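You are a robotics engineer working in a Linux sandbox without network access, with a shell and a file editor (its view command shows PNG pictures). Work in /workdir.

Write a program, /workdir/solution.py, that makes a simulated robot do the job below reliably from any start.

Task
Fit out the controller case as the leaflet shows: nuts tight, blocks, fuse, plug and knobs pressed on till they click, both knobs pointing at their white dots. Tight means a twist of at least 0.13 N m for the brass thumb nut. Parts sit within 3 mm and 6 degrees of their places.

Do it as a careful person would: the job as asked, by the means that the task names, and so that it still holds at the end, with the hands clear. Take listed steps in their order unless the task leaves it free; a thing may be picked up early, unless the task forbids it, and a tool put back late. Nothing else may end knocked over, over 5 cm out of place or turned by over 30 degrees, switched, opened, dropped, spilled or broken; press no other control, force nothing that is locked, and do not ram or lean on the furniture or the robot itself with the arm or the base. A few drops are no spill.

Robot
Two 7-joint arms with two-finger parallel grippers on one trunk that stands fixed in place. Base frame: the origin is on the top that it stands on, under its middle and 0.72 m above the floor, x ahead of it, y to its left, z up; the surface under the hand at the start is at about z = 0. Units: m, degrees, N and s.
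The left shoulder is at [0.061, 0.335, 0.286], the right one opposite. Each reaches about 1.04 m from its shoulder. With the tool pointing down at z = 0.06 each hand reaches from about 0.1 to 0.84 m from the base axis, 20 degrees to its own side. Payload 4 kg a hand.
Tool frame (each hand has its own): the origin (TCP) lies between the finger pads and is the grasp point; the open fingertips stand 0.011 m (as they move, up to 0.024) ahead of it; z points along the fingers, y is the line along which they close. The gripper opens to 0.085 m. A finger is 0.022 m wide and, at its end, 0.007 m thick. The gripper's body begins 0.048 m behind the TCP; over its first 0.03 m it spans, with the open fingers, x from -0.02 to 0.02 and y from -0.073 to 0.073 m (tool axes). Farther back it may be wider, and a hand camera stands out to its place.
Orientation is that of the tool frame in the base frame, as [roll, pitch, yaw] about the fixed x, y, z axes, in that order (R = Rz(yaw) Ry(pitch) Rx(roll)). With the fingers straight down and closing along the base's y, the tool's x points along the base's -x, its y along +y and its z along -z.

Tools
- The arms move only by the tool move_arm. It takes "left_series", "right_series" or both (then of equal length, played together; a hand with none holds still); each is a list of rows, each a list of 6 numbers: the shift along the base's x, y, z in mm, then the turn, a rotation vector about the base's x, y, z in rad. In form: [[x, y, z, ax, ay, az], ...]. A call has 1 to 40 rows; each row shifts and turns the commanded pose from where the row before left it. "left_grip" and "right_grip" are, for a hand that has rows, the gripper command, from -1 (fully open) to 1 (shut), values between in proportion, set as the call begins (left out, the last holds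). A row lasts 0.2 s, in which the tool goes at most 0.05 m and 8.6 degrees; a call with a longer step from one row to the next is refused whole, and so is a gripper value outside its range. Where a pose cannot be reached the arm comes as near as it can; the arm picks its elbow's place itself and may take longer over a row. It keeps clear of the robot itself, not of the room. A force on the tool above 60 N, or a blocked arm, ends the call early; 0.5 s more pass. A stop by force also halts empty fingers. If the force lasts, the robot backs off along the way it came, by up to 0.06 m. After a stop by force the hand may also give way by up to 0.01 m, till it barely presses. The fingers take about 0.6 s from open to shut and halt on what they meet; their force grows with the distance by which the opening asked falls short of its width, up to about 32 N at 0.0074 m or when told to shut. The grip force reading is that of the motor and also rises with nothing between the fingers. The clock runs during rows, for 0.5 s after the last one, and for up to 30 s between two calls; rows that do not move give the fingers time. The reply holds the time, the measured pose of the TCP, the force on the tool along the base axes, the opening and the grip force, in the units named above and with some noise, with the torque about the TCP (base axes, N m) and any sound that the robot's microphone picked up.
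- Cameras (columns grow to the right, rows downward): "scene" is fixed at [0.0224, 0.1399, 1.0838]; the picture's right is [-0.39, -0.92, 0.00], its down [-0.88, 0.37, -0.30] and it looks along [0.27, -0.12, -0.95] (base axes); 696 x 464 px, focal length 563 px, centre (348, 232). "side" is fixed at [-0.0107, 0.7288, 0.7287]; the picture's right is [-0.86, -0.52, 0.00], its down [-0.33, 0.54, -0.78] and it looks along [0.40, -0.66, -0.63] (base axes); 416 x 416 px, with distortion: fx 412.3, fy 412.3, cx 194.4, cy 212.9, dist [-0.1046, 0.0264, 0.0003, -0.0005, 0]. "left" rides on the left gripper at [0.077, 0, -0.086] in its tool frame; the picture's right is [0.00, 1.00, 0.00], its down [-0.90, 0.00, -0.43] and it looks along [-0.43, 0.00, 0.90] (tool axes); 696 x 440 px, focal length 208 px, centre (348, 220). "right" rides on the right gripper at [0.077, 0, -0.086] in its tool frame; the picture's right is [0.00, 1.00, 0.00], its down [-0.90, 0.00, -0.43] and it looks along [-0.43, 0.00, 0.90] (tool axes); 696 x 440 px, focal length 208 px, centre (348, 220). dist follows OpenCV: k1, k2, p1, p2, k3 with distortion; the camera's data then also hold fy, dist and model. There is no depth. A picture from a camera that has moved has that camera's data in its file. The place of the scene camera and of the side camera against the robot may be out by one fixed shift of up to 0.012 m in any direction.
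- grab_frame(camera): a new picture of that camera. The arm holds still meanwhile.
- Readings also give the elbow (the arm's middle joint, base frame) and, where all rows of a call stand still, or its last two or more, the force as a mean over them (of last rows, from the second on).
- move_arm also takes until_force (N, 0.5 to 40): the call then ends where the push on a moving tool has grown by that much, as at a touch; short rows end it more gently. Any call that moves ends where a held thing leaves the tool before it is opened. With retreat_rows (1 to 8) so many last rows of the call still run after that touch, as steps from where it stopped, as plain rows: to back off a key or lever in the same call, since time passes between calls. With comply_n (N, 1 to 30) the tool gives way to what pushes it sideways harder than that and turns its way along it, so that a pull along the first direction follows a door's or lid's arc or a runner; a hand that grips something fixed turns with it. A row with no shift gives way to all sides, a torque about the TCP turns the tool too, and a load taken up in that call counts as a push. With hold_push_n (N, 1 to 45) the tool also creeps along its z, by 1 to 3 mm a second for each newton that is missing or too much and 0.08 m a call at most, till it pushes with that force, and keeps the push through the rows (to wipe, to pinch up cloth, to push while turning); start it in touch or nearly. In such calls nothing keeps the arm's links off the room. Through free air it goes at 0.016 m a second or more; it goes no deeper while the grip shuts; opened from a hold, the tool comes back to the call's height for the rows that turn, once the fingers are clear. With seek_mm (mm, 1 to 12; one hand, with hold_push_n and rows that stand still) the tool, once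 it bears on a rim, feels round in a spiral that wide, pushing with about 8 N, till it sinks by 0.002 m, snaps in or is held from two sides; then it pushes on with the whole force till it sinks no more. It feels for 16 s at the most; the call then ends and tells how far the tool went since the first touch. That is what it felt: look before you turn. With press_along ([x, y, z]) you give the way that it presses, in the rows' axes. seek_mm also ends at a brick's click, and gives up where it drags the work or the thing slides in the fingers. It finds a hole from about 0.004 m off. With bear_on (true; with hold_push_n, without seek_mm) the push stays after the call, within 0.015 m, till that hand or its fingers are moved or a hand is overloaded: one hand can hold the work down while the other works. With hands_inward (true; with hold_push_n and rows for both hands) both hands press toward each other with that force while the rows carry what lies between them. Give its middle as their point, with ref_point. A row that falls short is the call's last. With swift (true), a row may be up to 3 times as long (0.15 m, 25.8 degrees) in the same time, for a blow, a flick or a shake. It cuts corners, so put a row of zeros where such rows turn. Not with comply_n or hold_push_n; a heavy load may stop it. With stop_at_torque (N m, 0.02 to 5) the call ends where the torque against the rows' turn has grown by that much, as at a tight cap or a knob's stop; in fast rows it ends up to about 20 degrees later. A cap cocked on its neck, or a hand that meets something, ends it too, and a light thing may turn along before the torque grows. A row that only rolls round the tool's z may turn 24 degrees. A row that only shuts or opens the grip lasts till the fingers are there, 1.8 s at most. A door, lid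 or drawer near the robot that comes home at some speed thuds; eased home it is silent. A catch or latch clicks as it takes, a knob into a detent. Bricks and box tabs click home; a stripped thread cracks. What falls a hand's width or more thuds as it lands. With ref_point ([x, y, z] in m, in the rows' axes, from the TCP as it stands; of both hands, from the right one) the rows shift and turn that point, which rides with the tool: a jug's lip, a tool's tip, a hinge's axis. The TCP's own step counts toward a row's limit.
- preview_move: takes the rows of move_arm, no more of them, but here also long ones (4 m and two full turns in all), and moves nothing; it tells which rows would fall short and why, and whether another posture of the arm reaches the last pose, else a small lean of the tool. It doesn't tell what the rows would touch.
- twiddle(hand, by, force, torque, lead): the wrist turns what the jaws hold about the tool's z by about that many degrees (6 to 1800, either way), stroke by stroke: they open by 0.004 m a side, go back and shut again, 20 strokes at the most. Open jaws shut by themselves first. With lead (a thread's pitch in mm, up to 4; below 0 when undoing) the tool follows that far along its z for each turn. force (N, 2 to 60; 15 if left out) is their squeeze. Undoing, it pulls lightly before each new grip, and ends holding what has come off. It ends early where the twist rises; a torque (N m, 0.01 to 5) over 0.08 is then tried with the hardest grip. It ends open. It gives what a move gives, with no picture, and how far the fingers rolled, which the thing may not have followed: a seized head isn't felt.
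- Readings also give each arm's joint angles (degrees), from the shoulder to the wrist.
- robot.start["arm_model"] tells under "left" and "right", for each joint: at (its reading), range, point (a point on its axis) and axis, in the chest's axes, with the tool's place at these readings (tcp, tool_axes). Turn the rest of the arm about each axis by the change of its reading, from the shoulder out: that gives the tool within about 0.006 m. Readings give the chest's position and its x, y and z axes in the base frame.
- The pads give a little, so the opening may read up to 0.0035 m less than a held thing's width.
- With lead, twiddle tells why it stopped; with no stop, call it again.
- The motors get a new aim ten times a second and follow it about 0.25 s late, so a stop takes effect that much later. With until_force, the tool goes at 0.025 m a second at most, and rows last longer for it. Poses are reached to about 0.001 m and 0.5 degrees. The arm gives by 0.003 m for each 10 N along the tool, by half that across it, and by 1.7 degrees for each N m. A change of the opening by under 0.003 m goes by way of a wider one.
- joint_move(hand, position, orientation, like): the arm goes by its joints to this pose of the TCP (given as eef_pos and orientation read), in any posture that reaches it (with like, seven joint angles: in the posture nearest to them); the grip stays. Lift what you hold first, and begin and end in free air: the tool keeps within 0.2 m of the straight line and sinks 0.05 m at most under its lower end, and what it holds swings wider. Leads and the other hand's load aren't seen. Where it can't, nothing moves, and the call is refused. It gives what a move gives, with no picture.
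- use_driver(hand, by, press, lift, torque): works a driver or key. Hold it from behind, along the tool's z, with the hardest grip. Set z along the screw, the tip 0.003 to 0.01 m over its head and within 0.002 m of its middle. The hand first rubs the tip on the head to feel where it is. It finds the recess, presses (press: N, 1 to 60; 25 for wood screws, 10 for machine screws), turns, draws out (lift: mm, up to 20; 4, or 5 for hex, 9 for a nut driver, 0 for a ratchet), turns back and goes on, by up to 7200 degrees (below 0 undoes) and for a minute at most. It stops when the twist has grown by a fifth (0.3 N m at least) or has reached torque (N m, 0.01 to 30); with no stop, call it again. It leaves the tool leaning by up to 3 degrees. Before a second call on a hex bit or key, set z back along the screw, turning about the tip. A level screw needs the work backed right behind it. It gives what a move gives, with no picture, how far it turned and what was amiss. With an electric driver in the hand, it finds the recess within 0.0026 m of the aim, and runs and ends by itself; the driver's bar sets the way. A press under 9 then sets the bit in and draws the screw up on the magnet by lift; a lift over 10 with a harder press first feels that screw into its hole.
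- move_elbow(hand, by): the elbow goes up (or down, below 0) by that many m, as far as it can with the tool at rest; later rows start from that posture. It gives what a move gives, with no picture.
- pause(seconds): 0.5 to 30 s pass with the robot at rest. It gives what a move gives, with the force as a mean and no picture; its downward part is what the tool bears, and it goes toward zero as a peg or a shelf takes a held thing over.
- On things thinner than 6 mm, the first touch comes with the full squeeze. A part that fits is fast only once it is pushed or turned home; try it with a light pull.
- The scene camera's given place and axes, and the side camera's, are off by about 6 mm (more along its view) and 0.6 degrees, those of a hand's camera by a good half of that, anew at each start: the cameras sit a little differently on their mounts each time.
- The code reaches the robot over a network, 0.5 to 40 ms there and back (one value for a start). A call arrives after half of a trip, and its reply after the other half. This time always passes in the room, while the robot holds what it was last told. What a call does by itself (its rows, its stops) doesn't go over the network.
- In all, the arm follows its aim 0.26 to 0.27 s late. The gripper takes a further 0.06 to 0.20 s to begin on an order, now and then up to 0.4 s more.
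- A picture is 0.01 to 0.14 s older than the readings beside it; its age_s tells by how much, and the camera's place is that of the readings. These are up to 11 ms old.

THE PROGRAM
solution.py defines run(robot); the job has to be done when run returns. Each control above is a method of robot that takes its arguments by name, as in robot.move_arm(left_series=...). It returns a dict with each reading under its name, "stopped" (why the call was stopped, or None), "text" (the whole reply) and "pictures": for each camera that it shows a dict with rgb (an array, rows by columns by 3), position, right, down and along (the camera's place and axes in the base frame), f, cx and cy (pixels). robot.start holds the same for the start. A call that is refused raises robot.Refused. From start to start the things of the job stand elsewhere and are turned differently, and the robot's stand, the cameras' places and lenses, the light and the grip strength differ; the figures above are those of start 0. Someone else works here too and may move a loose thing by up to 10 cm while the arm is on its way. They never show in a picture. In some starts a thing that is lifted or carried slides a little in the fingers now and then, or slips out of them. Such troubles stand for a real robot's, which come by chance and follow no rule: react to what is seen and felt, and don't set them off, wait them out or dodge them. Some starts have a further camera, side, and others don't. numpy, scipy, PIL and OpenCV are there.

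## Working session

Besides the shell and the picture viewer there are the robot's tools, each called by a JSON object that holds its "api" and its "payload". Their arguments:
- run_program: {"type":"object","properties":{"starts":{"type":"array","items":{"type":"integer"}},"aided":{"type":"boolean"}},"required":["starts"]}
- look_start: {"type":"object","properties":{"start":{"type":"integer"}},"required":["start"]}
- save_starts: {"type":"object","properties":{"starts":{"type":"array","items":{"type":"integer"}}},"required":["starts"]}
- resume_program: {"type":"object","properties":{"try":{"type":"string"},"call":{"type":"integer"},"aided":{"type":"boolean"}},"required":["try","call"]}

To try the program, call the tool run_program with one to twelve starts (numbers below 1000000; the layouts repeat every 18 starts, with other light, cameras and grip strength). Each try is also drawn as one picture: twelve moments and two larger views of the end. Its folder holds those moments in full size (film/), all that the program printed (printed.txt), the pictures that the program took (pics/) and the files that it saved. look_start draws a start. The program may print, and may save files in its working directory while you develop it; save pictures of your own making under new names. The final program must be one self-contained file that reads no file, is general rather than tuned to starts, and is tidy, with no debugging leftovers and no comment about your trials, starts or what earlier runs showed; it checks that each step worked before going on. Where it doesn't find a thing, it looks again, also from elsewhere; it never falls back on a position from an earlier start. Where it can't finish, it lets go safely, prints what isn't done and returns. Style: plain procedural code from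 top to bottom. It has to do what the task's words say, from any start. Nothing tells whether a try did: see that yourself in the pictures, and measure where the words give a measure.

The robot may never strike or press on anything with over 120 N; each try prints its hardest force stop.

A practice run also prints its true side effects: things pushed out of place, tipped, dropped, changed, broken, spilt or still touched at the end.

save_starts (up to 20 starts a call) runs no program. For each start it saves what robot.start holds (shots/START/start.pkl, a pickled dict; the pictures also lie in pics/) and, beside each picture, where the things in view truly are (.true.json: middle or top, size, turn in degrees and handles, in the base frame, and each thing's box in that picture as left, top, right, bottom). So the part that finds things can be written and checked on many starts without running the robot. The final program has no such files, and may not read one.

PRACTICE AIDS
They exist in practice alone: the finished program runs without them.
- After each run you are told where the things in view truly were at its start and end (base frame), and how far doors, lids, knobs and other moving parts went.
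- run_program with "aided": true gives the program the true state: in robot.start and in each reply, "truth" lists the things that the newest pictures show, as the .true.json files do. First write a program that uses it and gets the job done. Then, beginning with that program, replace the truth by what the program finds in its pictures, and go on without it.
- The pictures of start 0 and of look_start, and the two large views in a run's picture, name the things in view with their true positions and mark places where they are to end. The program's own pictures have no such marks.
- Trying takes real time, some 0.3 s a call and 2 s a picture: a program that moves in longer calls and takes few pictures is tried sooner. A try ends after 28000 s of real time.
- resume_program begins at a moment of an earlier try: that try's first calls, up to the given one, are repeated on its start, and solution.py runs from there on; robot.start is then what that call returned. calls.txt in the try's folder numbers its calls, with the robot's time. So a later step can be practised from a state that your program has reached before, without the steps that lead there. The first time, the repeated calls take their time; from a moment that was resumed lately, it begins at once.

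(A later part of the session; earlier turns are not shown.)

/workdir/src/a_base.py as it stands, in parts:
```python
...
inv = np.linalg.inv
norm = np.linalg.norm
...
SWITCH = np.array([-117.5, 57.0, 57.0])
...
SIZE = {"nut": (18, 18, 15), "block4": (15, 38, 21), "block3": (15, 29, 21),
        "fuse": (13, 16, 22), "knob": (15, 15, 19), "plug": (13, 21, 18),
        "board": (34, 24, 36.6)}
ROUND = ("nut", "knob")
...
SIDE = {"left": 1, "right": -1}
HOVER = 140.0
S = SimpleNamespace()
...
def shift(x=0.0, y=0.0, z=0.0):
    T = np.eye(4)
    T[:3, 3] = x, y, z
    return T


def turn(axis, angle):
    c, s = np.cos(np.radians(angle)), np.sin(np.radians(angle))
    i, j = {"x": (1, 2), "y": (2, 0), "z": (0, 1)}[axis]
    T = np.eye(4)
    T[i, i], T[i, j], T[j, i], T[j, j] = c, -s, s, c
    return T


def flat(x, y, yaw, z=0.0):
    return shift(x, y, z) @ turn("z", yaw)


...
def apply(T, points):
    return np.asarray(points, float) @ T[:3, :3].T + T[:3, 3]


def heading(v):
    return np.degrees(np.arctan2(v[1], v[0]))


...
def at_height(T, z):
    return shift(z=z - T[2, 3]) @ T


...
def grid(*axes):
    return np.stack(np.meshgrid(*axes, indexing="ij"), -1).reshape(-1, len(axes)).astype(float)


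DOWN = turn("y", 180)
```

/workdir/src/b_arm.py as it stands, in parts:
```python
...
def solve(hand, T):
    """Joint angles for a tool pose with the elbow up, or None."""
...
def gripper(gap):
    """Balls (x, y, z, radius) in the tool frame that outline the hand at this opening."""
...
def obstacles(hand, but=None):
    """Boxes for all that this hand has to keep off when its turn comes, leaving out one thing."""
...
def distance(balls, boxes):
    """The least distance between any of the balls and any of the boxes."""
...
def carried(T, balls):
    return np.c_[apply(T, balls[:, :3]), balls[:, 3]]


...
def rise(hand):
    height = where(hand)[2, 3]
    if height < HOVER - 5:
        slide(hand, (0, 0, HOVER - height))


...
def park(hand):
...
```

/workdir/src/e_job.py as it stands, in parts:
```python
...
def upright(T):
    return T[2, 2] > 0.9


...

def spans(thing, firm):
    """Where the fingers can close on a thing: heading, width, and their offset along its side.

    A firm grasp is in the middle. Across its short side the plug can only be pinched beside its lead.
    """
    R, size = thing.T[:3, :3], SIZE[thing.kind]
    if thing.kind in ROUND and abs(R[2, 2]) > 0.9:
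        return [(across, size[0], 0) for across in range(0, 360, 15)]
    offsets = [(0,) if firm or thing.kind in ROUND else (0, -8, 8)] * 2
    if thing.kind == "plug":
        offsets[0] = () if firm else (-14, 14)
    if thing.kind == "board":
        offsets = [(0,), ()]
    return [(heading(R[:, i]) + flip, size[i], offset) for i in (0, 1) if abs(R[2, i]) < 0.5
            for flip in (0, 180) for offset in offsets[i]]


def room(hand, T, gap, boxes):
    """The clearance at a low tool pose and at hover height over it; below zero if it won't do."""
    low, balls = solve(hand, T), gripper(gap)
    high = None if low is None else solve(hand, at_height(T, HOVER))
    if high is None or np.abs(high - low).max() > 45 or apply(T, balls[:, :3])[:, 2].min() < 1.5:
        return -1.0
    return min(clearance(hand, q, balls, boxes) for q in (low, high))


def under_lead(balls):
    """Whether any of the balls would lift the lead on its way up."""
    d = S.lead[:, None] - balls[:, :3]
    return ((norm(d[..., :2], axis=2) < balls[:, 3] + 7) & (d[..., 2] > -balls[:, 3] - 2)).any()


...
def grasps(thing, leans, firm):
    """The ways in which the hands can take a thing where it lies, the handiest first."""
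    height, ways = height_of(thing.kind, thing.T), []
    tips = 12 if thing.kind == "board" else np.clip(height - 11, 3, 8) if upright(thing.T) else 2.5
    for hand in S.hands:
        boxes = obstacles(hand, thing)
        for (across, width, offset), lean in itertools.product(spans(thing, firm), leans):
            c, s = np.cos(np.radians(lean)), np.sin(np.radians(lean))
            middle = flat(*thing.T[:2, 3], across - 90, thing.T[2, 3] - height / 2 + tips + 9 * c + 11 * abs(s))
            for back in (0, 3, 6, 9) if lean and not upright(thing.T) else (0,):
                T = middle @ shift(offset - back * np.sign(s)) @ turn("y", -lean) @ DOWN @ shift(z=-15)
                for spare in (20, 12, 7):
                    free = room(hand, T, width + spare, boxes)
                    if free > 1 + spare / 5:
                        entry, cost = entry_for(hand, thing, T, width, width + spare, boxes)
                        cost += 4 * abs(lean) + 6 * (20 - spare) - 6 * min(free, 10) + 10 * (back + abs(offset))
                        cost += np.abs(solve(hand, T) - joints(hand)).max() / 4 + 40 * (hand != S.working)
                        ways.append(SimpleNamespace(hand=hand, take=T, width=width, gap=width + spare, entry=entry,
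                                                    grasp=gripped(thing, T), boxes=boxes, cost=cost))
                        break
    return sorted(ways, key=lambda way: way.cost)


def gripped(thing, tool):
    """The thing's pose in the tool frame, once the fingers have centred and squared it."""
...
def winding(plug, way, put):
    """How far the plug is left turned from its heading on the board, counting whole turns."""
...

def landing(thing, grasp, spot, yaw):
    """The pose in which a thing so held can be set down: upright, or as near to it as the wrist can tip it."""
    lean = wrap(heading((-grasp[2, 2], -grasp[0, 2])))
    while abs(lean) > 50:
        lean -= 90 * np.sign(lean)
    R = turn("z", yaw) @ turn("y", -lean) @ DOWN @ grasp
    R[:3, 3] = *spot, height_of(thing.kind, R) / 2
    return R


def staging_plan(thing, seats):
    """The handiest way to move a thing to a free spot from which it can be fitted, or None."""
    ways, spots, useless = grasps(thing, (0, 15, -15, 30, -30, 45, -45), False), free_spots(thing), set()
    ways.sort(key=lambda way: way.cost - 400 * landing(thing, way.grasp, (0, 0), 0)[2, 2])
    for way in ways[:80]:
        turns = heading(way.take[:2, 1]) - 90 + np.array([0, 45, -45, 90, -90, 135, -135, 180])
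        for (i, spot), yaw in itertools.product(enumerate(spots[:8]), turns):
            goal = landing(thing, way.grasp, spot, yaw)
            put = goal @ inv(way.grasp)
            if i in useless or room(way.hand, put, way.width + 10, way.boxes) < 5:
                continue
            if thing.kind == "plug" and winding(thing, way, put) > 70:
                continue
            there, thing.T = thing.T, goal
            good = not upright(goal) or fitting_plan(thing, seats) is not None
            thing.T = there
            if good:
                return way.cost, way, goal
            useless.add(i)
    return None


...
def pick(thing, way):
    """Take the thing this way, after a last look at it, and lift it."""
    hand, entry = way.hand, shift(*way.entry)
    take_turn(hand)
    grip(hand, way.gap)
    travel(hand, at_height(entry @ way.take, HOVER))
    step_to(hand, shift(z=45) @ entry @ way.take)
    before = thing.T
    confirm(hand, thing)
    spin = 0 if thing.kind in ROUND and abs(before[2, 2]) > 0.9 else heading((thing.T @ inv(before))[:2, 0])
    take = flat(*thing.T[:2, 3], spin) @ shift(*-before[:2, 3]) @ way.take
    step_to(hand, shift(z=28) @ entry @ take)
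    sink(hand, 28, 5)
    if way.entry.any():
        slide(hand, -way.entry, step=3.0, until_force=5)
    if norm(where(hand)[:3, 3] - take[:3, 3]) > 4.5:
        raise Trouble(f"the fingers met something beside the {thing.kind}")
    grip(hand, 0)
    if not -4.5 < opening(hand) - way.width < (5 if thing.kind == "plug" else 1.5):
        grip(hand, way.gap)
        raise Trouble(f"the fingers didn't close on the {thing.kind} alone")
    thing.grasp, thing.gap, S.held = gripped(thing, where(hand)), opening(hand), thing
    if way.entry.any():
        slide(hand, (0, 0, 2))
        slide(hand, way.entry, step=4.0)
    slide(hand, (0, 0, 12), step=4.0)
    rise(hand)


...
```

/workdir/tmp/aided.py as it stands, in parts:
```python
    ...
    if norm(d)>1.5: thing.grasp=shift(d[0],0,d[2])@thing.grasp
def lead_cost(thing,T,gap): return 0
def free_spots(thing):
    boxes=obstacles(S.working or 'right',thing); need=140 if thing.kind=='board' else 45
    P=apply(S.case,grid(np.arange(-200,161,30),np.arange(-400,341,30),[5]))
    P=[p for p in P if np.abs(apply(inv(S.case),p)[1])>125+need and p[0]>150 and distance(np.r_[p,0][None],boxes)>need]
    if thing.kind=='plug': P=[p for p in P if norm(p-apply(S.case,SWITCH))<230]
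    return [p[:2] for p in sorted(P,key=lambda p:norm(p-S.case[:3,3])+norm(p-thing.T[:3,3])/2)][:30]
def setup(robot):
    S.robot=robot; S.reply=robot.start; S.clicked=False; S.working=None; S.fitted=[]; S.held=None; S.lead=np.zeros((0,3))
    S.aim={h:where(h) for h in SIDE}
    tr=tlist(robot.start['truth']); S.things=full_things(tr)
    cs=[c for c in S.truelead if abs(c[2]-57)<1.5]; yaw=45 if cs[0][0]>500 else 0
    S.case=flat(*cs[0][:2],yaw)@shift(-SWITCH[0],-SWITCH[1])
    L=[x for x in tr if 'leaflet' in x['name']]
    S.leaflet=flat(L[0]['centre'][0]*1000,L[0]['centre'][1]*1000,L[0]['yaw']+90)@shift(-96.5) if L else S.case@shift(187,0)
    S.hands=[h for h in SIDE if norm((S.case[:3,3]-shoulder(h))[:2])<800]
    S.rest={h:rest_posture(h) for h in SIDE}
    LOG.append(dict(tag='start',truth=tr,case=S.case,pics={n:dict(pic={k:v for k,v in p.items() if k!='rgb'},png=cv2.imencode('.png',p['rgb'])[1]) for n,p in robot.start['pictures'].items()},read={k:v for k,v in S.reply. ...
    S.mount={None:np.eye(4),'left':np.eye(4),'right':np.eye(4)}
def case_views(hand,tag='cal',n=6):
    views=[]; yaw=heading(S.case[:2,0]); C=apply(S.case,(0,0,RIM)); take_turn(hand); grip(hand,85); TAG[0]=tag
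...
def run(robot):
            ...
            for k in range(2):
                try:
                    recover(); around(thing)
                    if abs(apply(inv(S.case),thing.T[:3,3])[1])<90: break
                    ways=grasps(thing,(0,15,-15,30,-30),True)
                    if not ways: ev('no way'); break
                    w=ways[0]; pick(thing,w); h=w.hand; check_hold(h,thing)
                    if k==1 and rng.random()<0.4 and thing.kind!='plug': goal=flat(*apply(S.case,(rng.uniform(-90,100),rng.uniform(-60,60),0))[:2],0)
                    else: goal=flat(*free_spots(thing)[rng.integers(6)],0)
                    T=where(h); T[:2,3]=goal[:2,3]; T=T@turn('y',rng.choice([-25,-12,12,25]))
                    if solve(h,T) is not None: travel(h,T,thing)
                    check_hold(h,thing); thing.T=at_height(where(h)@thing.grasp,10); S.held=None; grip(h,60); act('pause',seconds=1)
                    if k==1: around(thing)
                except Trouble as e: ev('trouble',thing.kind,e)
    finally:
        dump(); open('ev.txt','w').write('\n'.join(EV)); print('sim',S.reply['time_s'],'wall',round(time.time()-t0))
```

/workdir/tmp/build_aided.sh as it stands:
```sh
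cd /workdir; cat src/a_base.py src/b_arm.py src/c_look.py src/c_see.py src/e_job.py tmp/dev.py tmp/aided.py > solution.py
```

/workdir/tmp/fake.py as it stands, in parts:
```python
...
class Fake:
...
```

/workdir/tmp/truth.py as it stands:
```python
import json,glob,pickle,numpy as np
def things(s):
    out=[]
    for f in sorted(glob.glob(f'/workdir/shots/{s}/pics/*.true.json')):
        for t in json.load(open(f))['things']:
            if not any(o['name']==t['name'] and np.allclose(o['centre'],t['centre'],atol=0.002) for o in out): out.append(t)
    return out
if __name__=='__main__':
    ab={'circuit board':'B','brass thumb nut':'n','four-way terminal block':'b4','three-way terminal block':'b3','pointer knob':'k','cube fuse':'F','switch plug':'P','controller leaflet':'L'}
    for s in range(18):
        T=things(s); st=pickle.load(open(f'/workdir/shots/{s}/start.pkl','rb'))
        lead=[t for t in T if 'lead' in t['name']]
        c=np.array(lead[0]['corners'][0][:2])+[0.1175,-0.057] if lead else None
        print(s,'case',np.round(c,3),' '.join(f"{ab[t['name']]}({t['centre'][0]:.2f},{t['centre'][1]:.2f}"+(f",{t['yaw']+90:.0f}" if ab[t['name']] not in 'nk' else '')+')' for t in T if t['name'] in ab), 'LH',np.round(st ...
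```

```bash
cd /workdir; sed -i 's/if height < HOVER - 5:/if height < HOVER - 26:/' src/b_arm.py; sh tmp/build_aided.sh; cat > tmp/x3.py <<'E'
import sys; sys.argv=sys.argv[:1]
exec(open('/workdir/tmp/t_plan.py').read())
setup(Fake(9,globals()))
for h in SIDE: park(h)
thing=[t for t in S.things if t.kind=='fuse'][0]; S.things=[thing]; hand='right'; boxes=obstacles(hand,thing)
for across in (200,185,170):
  for off in (0,-8):
    for lean in (30,45):
        c,s=np.cos(np.radians(lean)),np.sin(np.radians(lean))
        T=flat(*thing.T[:2,3],across-90,8+9*c+11*abs(s))@shift(off)@turn('y',-lean)@DOWN@shift(z=-15)
        lo,hi=solve(hand,T),solve(hand,at_height(T,HOVER))
        if lo is None: continue
        g=gripper(23); b=carried(T,g); d=[distance(b[i:i+1],boxes) for i in range(len(b))]
        print(across,off,lean,hi is not None,round(room(hand,T,23,boxes),1),g[int(np.argmin(d))],apply(inv(S.case),b[int(np.argmin(d)),:3]).round(),round(min(d),1))
setup(Fake(7,globals()))
for h in SIDE: park(h)
thing=[t for t in S.things if t.kind=='plug'][0]; S.things=[thing]; print(thing.T.round(2))
for w in grasps(thing,(45,-45),False)[:12]:
    g=landing(thing,w.grasp,(434,211),heading(w.take[:2,1])-90); put=g@inv(w.grasp)
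    print(w.hand,w.width,round(w.cost),w.grasp[:3,3].round(),g[2,2].round(1),round(room(w.hand,put,31,w.boxes),1),apply(put,gripper(31)[:,:3])[:,2].min().round(1))
E
python tmp/x3.py
```

```text
200 0 30 True -2.7 [  0.  -41.5 -21.    0. ] [-130.  -87.   52.] -2.7
200 0 45 True -1.9 [-19.   -50.05 -36.     0.  ] [-121.  -88.   72.] -1.9
200 -8 30 True 0.3 [-19.  -41.5 -21.    0. ] [-133.  -79.   62.] 0.3
200 -8 45 True -1.4 [-19.  -41.5 -21.    0. ] [-130.  -89.   61.] -1.4
185 0 30 True -1.4 [-19.   -50.05 -36.     0.  ] [-125.  -89.   75.] -1.4
185 0 45 True 2.3 [-11.  -18.5  24.    0. ] [-158.  -68.   24.] 2.3
185 -8 30 True -0.1 [-19.  -41.5 -21.    0. ] [-133.  -90.   62.] -0.1
185 -8 45 True 10.3 [-11.  -18.5  24.    0. ] [-158.  -76.   24.] 10.3
170 0 45 True 6.1 [-11.  -11.5  24.    0. ] [-162.  -72.   24.] 6.1
170 -8 45 True 11.2 [-11.  -25.5  16.    0. ] [-150.  -88.   29.] 11.2
[[-0.00e+00 -9.90e-01 -1.60e-01  4.56e+02]
 [ 0.00e+00 -1.60e-01  9.90e-01  1.83e+02]
 [-1.00e+00  0.00e+00  0.00e+00  7.00e+00]
 [ 0.00e+00  0.00e+00  0.00e+00  1.00e+00]]
left 21 195 [ 7.  0. 22.] 1.0 -1.0 -5.1
left 21 225 [ 5.  0. 24.] 1.0 -1.0 -2.1
left 21 255 [ 3.  0. 26.] 1.0 -1.0 0.9
left 21 270 [-5.  0. 24.] 1.0 -1.0 -2.1
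left 21 275 [ 2.  0. 28.] 1.0 -32.5 2.9
left 21 275 [13.  0. 17.] 1.0 -1.0 -13.1
left 21 285 [ 1.  0. 29.] 1.0 -32.5 3.9
left 21 300 [-3.  0. 26.] 1.0 -1.0 0.9
left 21 305 [-1.  0. 30.] 1.0 -32.5 5.9
left 21 305 [11.  0. 19.] 1.0 -1.0 -10.1
left 21 320 [-2.  0. 28.] 1.0 -14.3 2.9
left 21 330 [-1.  0. 29.] 1.0 -14.0 3.9
```

```bash
cd /workdir; python - <<'E'
s=open('src/e_job.py').read()
a=s.index('def spans'); b=s.index('def room')
s=s[:a]+'''def spans(thing, firm):
    """Where the fingers can close on a thing: heading, width, offset along its side, and skew.

    A firm grasp is square and in the middle. Across its short side the plug is pinched beside its lead.
    """
    R, size = thing.T[:3, :3], SIZE[thing.kind]
    if thing.kind in ROUND and abs(R[2, 2]) > 0.9:
        return [(across, size[0], 0, 0) for across in range(0, 360, 15)]
    loose = not firm and thing.kind not in ROUND + ("board",)
    offsets = [(0, -8, 8) if loose else (0,)] * 2
    if thing.kind == "plug":
        offsets[0] = (-14, 14) if loose else ()
    if thing.kind == "board":
        offsets[1] = ()
    skews = (0, -15, 15) if loose and upright(thing.T) else (0,)
    return [(heading(R[:, i]) + flip + skew, size[i], offset, abs(skew)) for i in (0, 1) if abs(R[2, i]) < 0.5
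            for flip in (0, 180) for offset in offsets[i] for skew in skews]


'''+s[b:]
s=s.replace("for (across, width, offset), lean in","for (across, width, offset, skew), lean in")
s=s.replace('''                for spare in (20, 12, 7):
''','''                for spare in (20, 12) if skew else (20, 12, 7):
''')
s=s.replace("+ 10 * (back + abs(offset))","+ 10 * (back + abs(offset) + skew)")
s=s.replace('''                                                    grasp=gripped(thing, T), boxes=boxes, cost=cost))''','''                                                    grasp=gripped(thing, T), boxes=boxes, cost=cost,
                                                    slack=6 if skew or thing.kind == "plug" else 1.5))''')
s=s.replace('''(5 if thing.kind == "plug" else 1.5):''','''way.slack:''').replace("winding(thing, way, put) > 70","winding(thing, way, put) > 120")
open('src/e_job.py','w').write(s)
E
sh tmp/build_aided.sh; python tmp/t_plan.py 7 9 0 12
```

```text
7 bo:r15/15 nu:r0/0 nu:r0/0 [r15 374,211,1.0] nu:r0/0 bl:r30/30g12 bl:r0/0 bl:r0/0g7 fu:r0/0 kn:l0/0 kn:l15/15 [r0 434,211,0.0] pl:NONE 11
9 bo:r0/0 nu:r0/0 nu:r0/0 nu:r0/0 bl:r0/0 bl:r15/15 bl:l15/15 [r45 314,-479,1.0] fu:r0/0 kn:r0/0 kn:r0/0 [r0 434,-89,1.0] pl:r0/0 8
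0 bo:r0/0 nu:r0/0 nu:l0/0 nu:r0/0 bl:r0/0 [r30 314,211,1.0] bl:r0/0 bl:r0/0 fu:l15/15 kn:r0/0 kn:l0/0 pl:r0/0 7
12 bo:r0/0 nu:l0/0 nu:r0/0 nu:l0/0 bl:r0/0 bl:r0/0g12 bl:r0/0 fu:r15/15 kn:r0/0 kn:l0/0 [r15 434,211,1.0] pl:r0/0 6
```

```bash
cd /workdir; cat > tmp/x3.py <<'E'
import sys; sys.argv=sys.argv[:1]
exec(open('/workdir/tmp/t_plan.py').read())
setup(Fake(7,globals()))
for h in SIDE: park(h)
thing=[t for t in S.things if t.kind=='plug'][0]; S.things=[thing]; print(np.array(free_spots(thing)[:8]).round().tolist())
W=grasps(thing,(45,-45),False); print(len(W),{(w.hand,round(heading(w.take[:2,2]))) for w in W})
w=[w for w in W if abs(w.grasp[0,3]-1)<0.6 and w.grasp[2,3]>28][0]
for yaw in heading(w.take[:2,1])-90+np.arange(0,360,45):
    g=landing(thing,w.grasp,(434,211),yaw); put=g@inv(w.grasp); q=solve(w.hand,put)
    print(round(heading(g[:2,0])),q is not None,round(room(w.hand,put,31,w.boxes),1),q is not None and round(winding(thing,w,put)))
E
python tmp/x3.py
```

```text
[[434.0, 211.0], [404.0, 211.0], [374.0, 211.0], [344.0, 211.0], [404.0, 241.0], [374.0, 241.0], [314.0, 211.0], [344.0, 241.0]]
19 {('left', -81)}
99 True -32.5 99
144 False -1.0 False
-171 True -7.4 171
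-126 True 13.9 126
-81 False -1.0 False
-36 False -1.0 False
9 False -1.0 False
54 True -16.6 54
```

```bash
cd /workdir; python - <<'E'
s=open('src/e_job.py').read()
s=s.replace("winding(thing, way, put) > 120","winding(thing, way, put) > 140").replace("enumerate(spots[:8])","enumerate(spots)")
s=s.replace('''def landing(''','''def free_spots(thing):
    """Bare places on the bench, well apart, where a thing can be set down; the handiest first."""
    boxes, need = obstacles(S.working, thing), 140 if thing.kind == "board" else 45
    local = grid(np.arange(-200, 161, 20), np.arange(-400, 341, 20), [5])
    points = apply(S.case, local[np.abs(local[:, 1]) > 125 + need])
    spots = []
    for p in sorted(points, key=lambda p: norm(p - S.case[:3, 3]) + norm(p - thing.T[:3, 3]) / 2):
        if len(spots) == 12 or any(norm(p[:2] - spot) < 50 for spot in spots):
            continue
        if thing.kind == "plug":
            handy = norm(p - apply(S.case, SWITCH)) < 260 and apply(inv(S.case), p)[1] > 0
        else:
            handy = not under_lead(np.r_[p, need][None])
        if handy and distance(np.r_[p, 0][None], boxes) > need and bare(p, need):
            spots.append(p[:2])
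    return spots


def landing(''')
open('src/e_job.py','w').write(s)
s=open('tmp/aided.py').read()
a=s.index('def lead_cost'); b=s.index('def setup')
s=s[:a]+"def bare(p,r): return p[0]>150\n"+s[b:]
s=s.replace("[rng.integers(6)]","[rng.integers(3)]")
open('tmp/aided.py','w').write(s)
E
sh tmp/build_aided.sh; python tmp/t_plan.py 7 9 0 1 17
```

```text
7 bo:r15/15 nu:r0/0 nu:r0/0 [r15 374,191,1.0] nu:r0/0 bl:r30/30g12 bl:r0/0 bl:r0/0g7 fu:r0/0 kn:l0/0 kn:l15/15 [l45 454,191,1.0] pl:r0/0 10
9 bo:r0/0 nu:r0/0 nu:r0/0 nu:r0/0 bl:r0/0 bl:r15/15 bl:l15/15 [r45 314,-469,1.0] fu:r0/0 kn:r0/0 kn:r0/0 [r0 434,-109,1.0] pl:r0/0 8
0 bo:r0/0 nu:r0/0 nu:l0/0 nu:r0/0 bl:r0/0 [r30 334,191,1.0] bl:r0/0 bl:r0/0 fu:l15/15 kn:r0/0 kn:l0/0 pl:r0/0 7
1 bo:r15/15 nu:r0/0 nu:r0/0 nu:r0/0 bl:r0/0 bl:r0/0 bl:r0/0 [r45 879,-576,1.0] fu:r30/30 kn:r15/15 kn:r0/0 pl:r0/0 5
17 bo:r0/0 nu:r0/0 nu:r0/0 nu:r0/0 bl:l0/0 bl:l0/0 bl:r0/0 fu:r15/15 kn:r0/0g7 kn:r0/0 [r0 404,-59,1.0] pl:r0/0 8
```

```bash
cd /workdir && ls && wc -l src/*.py tmp/*.py
```

```text
__pycache__
lib0.py
pics
runs
shots
solution.py
src
start0
t1.py
t2.py
t3.py
t4.py
t5.py
t6.py
t7.py
t8.py
t9.py
tmp
vis0.py
  104 src/a_base.py
  253 src/b_arm.py
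   65 src/c_look.py
  134 src/c_see.py
  346 src/e_job.py
  119 tmp/aided.py
   56 tmp/collect.py
   15 tmp/data.py
   20 tmp/dev.py
   11 tmp/env.py
   29 tmp/fake.py
   15 tmp/t_cal.py
   19 tmp/t_cal2.py
   11 tmp/t_cal3.py
    8 tmp/t_case.py
   32 tmp/t_col.py
   16 tmp/t_ik.py
   21 tmp/t_plan.py
   29 tmp/t_tex.py
   14 tmp/truth.py
   20 tmp/x1.py
   18 tmp/x2.py
   10 tmp/x3.py
   11 tmp/x4.py
   18 tmp/x5.py
 1394 total
```

```bash
cd /workdir && cat src/a_base.py src/b_arm.py
```

```text
"""Fit out the controller case: board, nuts, terminal blocks, fuse, knobs and plug.

Lengths are in mm, angles in degrees, and poses are 4 x 4 matrices in the base frame.
"""
import itertools
from types import SimpleNamespace

import cv2
import numpy as np
from scipy.optimize import least_squares, minimize
from scipy.spatial.transform import Rotation

inv = np.linalg.inv
norm = np.linalg.norm

# The case: origin on the bench under its middle, x away from the cable glands.
RIM = 78.0
CASE_HOLES = np.array([[x, y, RIM] for x in (-128.2, 128.2) for y in (-79.1, 79.1)])
SWITCH = np.array([-117.5, 57.0, 57.0])
FITTINGS = [((-164, -66, 0), (-140, -40, 54)), ((-171, -40, 0), (-140, 35, 61)),
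            ((-168, 44, 0), (-140, 72, 58)), ((-134, 48, 0), (-108, 84, 60))]
BOARD_SEAT = (10.0, 0.0, 34.0)

# The board: origin in the middle of its upper face, x away from the green headers.
RINGS = np.array([[-40.0, y, 0] for y in (-45, 0, 45)])
DOTS = np.array([[57.5, -50, 0], [7.5, -50, 0]])
SINK = (12.0, 0.0, 15.2)

# Loose parts: origin in the middle; wire openings, pointer and lead face -x.
SIZE = {"nut": (18, 18, 15), "block4": (15, 38, 21), "block3": (15, 29, 21),
        "fuse": (13, 16, 22), "knob": (15, 15, 19), "plug": (13, 21, 18),
        "board": (34, 24, 36.6)}
ROUND = ("nut", "knob")
STEEPEST = {"nut": 2, "block4": 32, "block3": 32, "fuse": 32, "knob": 32, "plug": 47, "board": 32}

# The leaflet's steps after the board: part and the place of its middle on the board.
STEPS = [("nut", (-40, 0, 7.5)), ("nut", (-40, -45, 7.5)), ("nut", (-40, 45, 7.5)),
         ("block4", (-81, -52, 10.5)), ("block3", (-81, 0, 10.5)), ("block4", (-81, 52, 10.5)),
         ("fuse", (72, 0, 11)), ("knob", (72, -50, 16)), ("knob", (22, -50, 16)),
         ("plug", (66, 48, 9))]

SIDE = {"left": 1, "right": -1}
HOVER = 140.0

S = SimpleNamespace()


class Trouble(Exception):
    """An attempt went wrong; the step may be tried again."""


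# ---------------------------------------------------------------- geometry

def shift(x=0.0, y=0.0, z=0.0):
    T = np.eye(4)
    T[:3, 3] = x, y, z
    return T


def turn(axis, angle):
    c, s = np.cos(np.radians(angle)), np.sin(np.radians(angle))
    i, j = {"x": (1, 2), "y": (2, 0), "z": (0, 1)}[axis]
    T = np.eye(4)
    T[i, i], T[i, j], T[j, i], T[j, j] = c, -s, s, c
    return T


def flat(x, y, yaw, z=0.0):
    return shift(x, y, z) @ turn("z", yaw)


def nudge(v):
    """The pose of a shift v[:3] and a rotation vector v[3:]."""
    T = shift(*v[:3])
    T[:3, :3] = Rotation.from_rotvec(v[3:6], degrees=True).as_matrix()
    return T


def apply(T, points):
    return np.asarray(points, float) @ T[:3, :3].T + T[:3, 3]


def heading(v):
    return np.degrees(np.arctan2(v[1], v[0]))


def wrap(angle):
    return (angle + 180) % 360 - 180


def at_height(T, z):
    return shift(z=z - T[2, 3]) @ T


def circle(radius, count, z=0.0):
    a = np.linspace(0, 2 * np.pi, count, endpoint=False)
    return np.c_[radius * np.cos(a), radius * np.sin(a), np.full(count, z)]


def grid(*axes):
    return np.stack(np.meshgrid(*axes, indexing="ij"), -1).reshape(-1, len(axes)).astype(float)


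DOWN = turn("y", 180)


# ---------------------------------------------------------------- arm model

UPPER, FORE, WRIST = 420.8, 314.3, 309.5
LOW = np.array([-170, -120, -170, 8, -170, 12, -168])
HIGH = np.array([170, 120, 170, 143.5, 170, 114, 168])


def shoulder(hand):
    return np.array([60.0, 330.0 * SIDE[hand], 286.0])


def solve(hand, T):
    """Joint angles for a tool pose with the elbow up, or None."""
    s = SIDE[hand]
    w = T[:3, 3] - WRIST * T[:3, 2] - shoulder(hand)
    d = norm(w)
    if not abs(UPPER - FORE) < d < UPPER + FORE:
        return None
    q4 = np.degrees(np.arccos((d * d - UPPER ** 2 - FORE ** 2) / (2 * UPPER * FORE)))
    q2 = np.degrees(np.arccos(w[2] / d) - np.arccos((UPPER ** 2 + d * d - FORE ** 2) / (2 * UPPER * d)))
    W = turn("y", -q2 - q4) @ turn("z", -heading(w)) @ T @ turn("z", 180)
    q5 = heading(W[:2, 2])
    W = turn("z", -q5) @ W
    q6 = heading((W[2, 2], W[0, 2]))
    q = np.array([-s * heading(w), q2, 0, q4, s * q5, q6, s * heading((W[1, 1], W[1, 0]))])
    return q if (q >= LOW).all() and (q <= HIGH).all() else None


def links(hand, q):
    """Elbow, wrist and tool pose at these joint angles."""
    s = SIDE[hand]
    E = shift(*shoulder(hand)) @ turn("z", -s * q[0]) @ turn("y", q[1]) @ shift(z=UPPER)
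    W = E @ turn("z", s * q[2]) @ turn("y", q[3]) @ shift(z=FORE)
    T = W @ turn("z", s * q[4]) @ turn("y", q[5]) @ turn("z", s * q[6] + 180) @ shift(z=WRIST)
    return E[:3, 3], W[:3, 3], T


def gripper(gap):
    """Balls (x, y, z, radius) in the tool frame that outline the hand at this opening."""
    g = gap / 2
    rows = [(24, g + 7, 11), (17, g + 7, 11), (16, g + 14, 11), (6, g + 14, 11), (-4, g + 14, 11),
            (-14, g + 14, 11), (-21, g + 30, 19), (-36, g * 0.7 + 42, 19), (-52, g * 0.4 + 55, 19),
            (-70, 66, 19)]
    balls = [(a * half, b * y, z, 0) for z, outer, half in rows for y in (g, outer)
             for a in (-1, 0, 1) for b in (-1, 1)]
    balls += [(0, 0, -85, 40), (77, 0, -92, 26), (-36, 0, -100, 26), (52, 22, -150, 38), (52, -22, -150, 38)]
    balls += [(0, 0, -z, 46) for z in (125, 165, 205, 245, 285)]
    return np.array(balls, float)


def box(T, low, high, upright_cylinder=False):
    low, high = np.array(low, float), np.array(high, float)
    return inv(T @ shift(*(low + high) / 2)), (high - low) / 2, upright_cylinder


def part_box(kind, T):
    half = np.array(SIZE[kind]) / 2
    return box(T, -half, half, kind in ROUND)


def outline(kind):
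    """Balls in a part's own frame that outline it."""
    if kind == "board":
        points = grid(np.linspace(-101, 101, 9), np.linspace(-77, 77, 7), [-3]) - SINK
    elif kind in ROUND:
        points = np.vstack([circle(SIZE[kind][0] / 2, 8, z * SIZE[kind][2] / 2) for z in (-1, 1)])
    else:
        points = grid((-0.5, 0.5), np.linspace(-0.5, 0.5, 5), (-0.5, 0.5)) * SIZE[kind]
    return np.c_[points, np.zeros(len(points))]


def obstacles(hand, but=None):
    """Boxes for all that this hand has to keep off when its turn comes, leaving out one thing."""
    eye = np.eye(4)
    found = [box(eye, (-100, -26, 0), (62, 26, 102)), box(eye, (-47, -47, 0), (47, 47, 45), True),
             box(shift(-5, 0, 100) @ turn("y", -14), (-22, -22, 0), (22, 22, 900), True)]
    for name in SIDE:
        found.append(box(shift(*shoulder(name)), (-48, -48, -286), (48, 48, -90), True))
        found.append(box(shift(*shoulder(name)), (-68, -68, -90), (68, 68, 60), True))
    other = "left" if hand == "right" else "right"
    elbow, wrist, tool = links(other, S.rest[other] if other == S.working else joints(other))
    for a, b, r in ((shoulder(other), elbow, 65), (elbow, wrist, 60), (wrist, tool[:3, 3], 95)):
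        along = flat(*a[:2], heading(b - a), a[2]) @ turn("y", heading(((b - a)[2], norm((b - a)[:2]))))
        found.append(box(along, (-r, -r, -50), (r, r, norm(b - a) + 30), True))
    if S.case is not None:
        for s in (-1, 1):
            found.append(box(S.case @ shift(y=87 * s), (-134, -3, 0), (134, 3, RIM)))
            found.append(box(S.case @ shift(x=136.5 * s), (-3, -85, 0), (3, 85, RIM)))
            fence = max(680 + 120 * s, max(s * apply(inv(S.case), shoulder(name))[1] for name in SIDE) + 220)
            found.append(box(S.case @ shift(y=s * (fence + 300)), (-2000, -300, 0), (2000, 300, 2000)))
        found.append(box(S.case, (450, -2000, 0), (900, 2000, 2000)))
        found += [box(S.case, low, high) for low, high in FITTINGS]
        leaflet, half = (S.case @ shift(150), 320) if S.leaflet is None else (S.leaflet, 212)
        found.append(box(leaflet @ turn("y", 27), (0, -half, -20), (150, half, 300)))
    for thing in S.things + S.fitted:
        if thing is but:
            continue
        found.append(part_box(thing.kind, thing.T))
        if thing.kind == "board":
            B = thing.T @ inv(shift(*SINK))
            found += [box(B, (-102, -78, -30), (102, 78, 1)), box(B, (-1, 30, 0), (23, 69, 33))]
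    return [np.array(column) for column in zip(*found)]


def distance(balls, boxes):
    """The least distance between any of the balls and any of the boxes."""
    frames, half, cylinder = boxes
    p = np.abs(balls[:, :3] @ frames[:, :3, :3].transpose(0, 2, 1) + frames[:, None, :3, 3])
    p[cylinder, :, 0] = np.hypot(p[cylinder, :, 0], p[cylinder, :, 1])
    p[cylinder, :, 1] = 0
    p -= half[:, None]
    return (norm(np.maximum(p, 0), axis=2) + np.minimum(p.max(2), 0) - balls[:, 3]).min()


def carried(T, balls):
    return np.c_[apply(T, balls[:, :3]), balls[:, 3]]


def clearance(hand, q, balls, boxes):
    """The room left round the hand and forearm; thick parts count with a margin."""
    elbow, wrist, tool = links(hand, q)
    forearm = np.c_[np.linspace(elbow, wrist, 6), np.full(6, 52)]
    balls = np.vstack([carried(tool, balls), forearm])
    balls[balls[:, 3] > 0, 3] += 6
    return min(distance(balls, boxes), (balls[:, 2] - balls[:, 3]).min() + 10)


# ---------------------------------------------------------------- moving

def act(name, **arguments):
    try:
        S.reply = getattr(S.robot, name)(**arguments)
    except S.robot.Refused as refusal:
        raise Trouble(f"{name} was refused: {refusal}")
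    S.clicked = S.clicked or any(line.startswith("heard") and ("snap" in line or "click" in line)
                                 for line in S.reply["text"].splitlines())
    thing = S.held
    if thing is not None and opening(S.working) < thing.gap - 6:
        S.aim[S.working] = where(S.working)
        thing.T, S.held = at_height(where(S.working) @ thing.grasp, 10), None
        raise Trouble(f"the {thing.kind} slipped out of the fingers")
    return S.reply["stopped"]


def where(hand):
    T = shift(*np.array(S.reply[hand + "_eef_pos"]) * 1000)
    T[:3, :3] = Rotation.from_euler("xyz", S.reply[hand + "_orientation"], degrees=True).as_matrix()
    return T


def joints(hand):
    return np.array(S.reply[hand + "_joint angles"])


def opening(hand):
    return S.reply[hand + "_finger_gap"] * 1000


def rows(hand, series, **options):
    """Play rows, and keep track of the commanded pose."""
    stopped = act("move_arm", **{hand + "_series": np.array(series, float).tolist()}, **options)
    if stopped or options.get("hold_push_n"):
        S.aim[hand] = where(hand)
    else:
        for row in series:
            S.aim[hand][:3, 3] += row[:3]
            S.aim[hand][:3, :3] = Rotation.from_rotvec(row[3:]).as_matrix() @ S.aim[hand][:3, :3]
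    return stopped


def slide(hand, by, step=20.0, **options):
    count = min(40, max(1, int(np.ceil(norm(by) / step))))
    return rows(hand, [np.r_[np.array(by) / count, 0, 0, 0]] * count, **options)


def grip(hand, gap):
    rows(hand, [np.zeros(6)], **{hand + "_grip": float(np.clip(1 - gap / 42.5, -1, 1))})


def swing(hand, q):
    """Go by the joints to this posture."""
    T = links(hand, q)[2]
    stopped = act("joint_move", hand=hand, position=(T[:3, 3] / 1000).tolist(), like=q.tolist(),
                  orientation=Rotation.from_matrix(T[:3, :3]).as_euler("xyz", degrees=True).tolist())
    S.aim[hand] = where(hand) if stopped else T
    if stopped:
        raise Trouble(f"the {hand} arm was stopped: {stopped}")


def step_to(hand, T):
    q = solve(hand, T)
    if q is None:
        raise Trouble(f"a pose is beyond the {hand} arm")
    swing(hand, q)


def route(hand, start, goal, balls, boxes):
    """Postures that lead clear of everything from start to goal, or None."""
    up = np.array([0, -1, 0, 0, 0, 0.5, 0])
    need = min(15, clearance(hand, start, balls, boxes) - 2, clearance(hand, goal, balls, boxes) - 2)
    middle = (start + goal) / 2
    ahead = [np.array([np.clip(q[0], -45, 45), 10, 0, 95, 0, 75, q[6]]) for q in (start, middle, goal)]
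    for via in ([], [middle + 8 * up], [middle + 20 * up], [start + 15 * up, goal + 15 * up], ahead[1:2], ahead[::2],
                [start + 30 * up, goal + 30 * up], [start + 15 * up, ahead[1], goal + 15 * up]):
        stops = [start] + via + [goal]
        if all(clearance(hand, q, balls, boxes) >= need for a, b in zip(stops, stops[1:])
               for q in np.linspace(a, b, 3 + int(np.abs(b - a).max() / 5))):
            return stops[1:]
    return None


def travel(hand, T, load=None):
    """Go through free air to T; load is the thing in the hand."""
    balls = gripper(opening(hand))
    if load is not None:
        balls = np.vstack([balls, carried(load.grasp, outline(load.kind))])
    goal = solve(hand, T)
    stops = None if goal is None else route(hand, joints(hand), goal, balls, obstacles(hand, load))
    if stops is None:
        raise Trouble(f"no free way for the {hand} arm")
    for q in stops:
        swing(hand, q)


def rise(hand):
    height = where(hand)[2, 3]
    if height < HOVER - 26:
        slide(hand, (0, 0, HOVER - height))


def rest_posture(hand):
    """The arm folded up beside its base, as far outward as there is room."""
    boxes = obstacles(hand)
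    postures = [np.array([-outward, 5, 0, 112, 0, 63, 0]) for outward in (60, 45, 30, 15, 0)]
    return next((q for q in postures if clearance(hand, q, gripper(85), boxes) > 10), joints(hand))


def park(hand):
    rise(hand)
    q = np.r_[S.rest[hand][:6], np.clip(joints(hand)[6], -160, 160)]
    if clearance(hand, q, gripper(85), obstacles(hand)) < 5:
        q = S.rest[hand]
    if np.abs(q - joints(hand)).max() > 3:
        travel(hand, links(hand, q)[2])


def take_turn(hand):
    """Let this arm work, with the other one out of its way."""
    if S.working != hand:
        park("left" if hand == "right" else "right")
        S.working = hand
```

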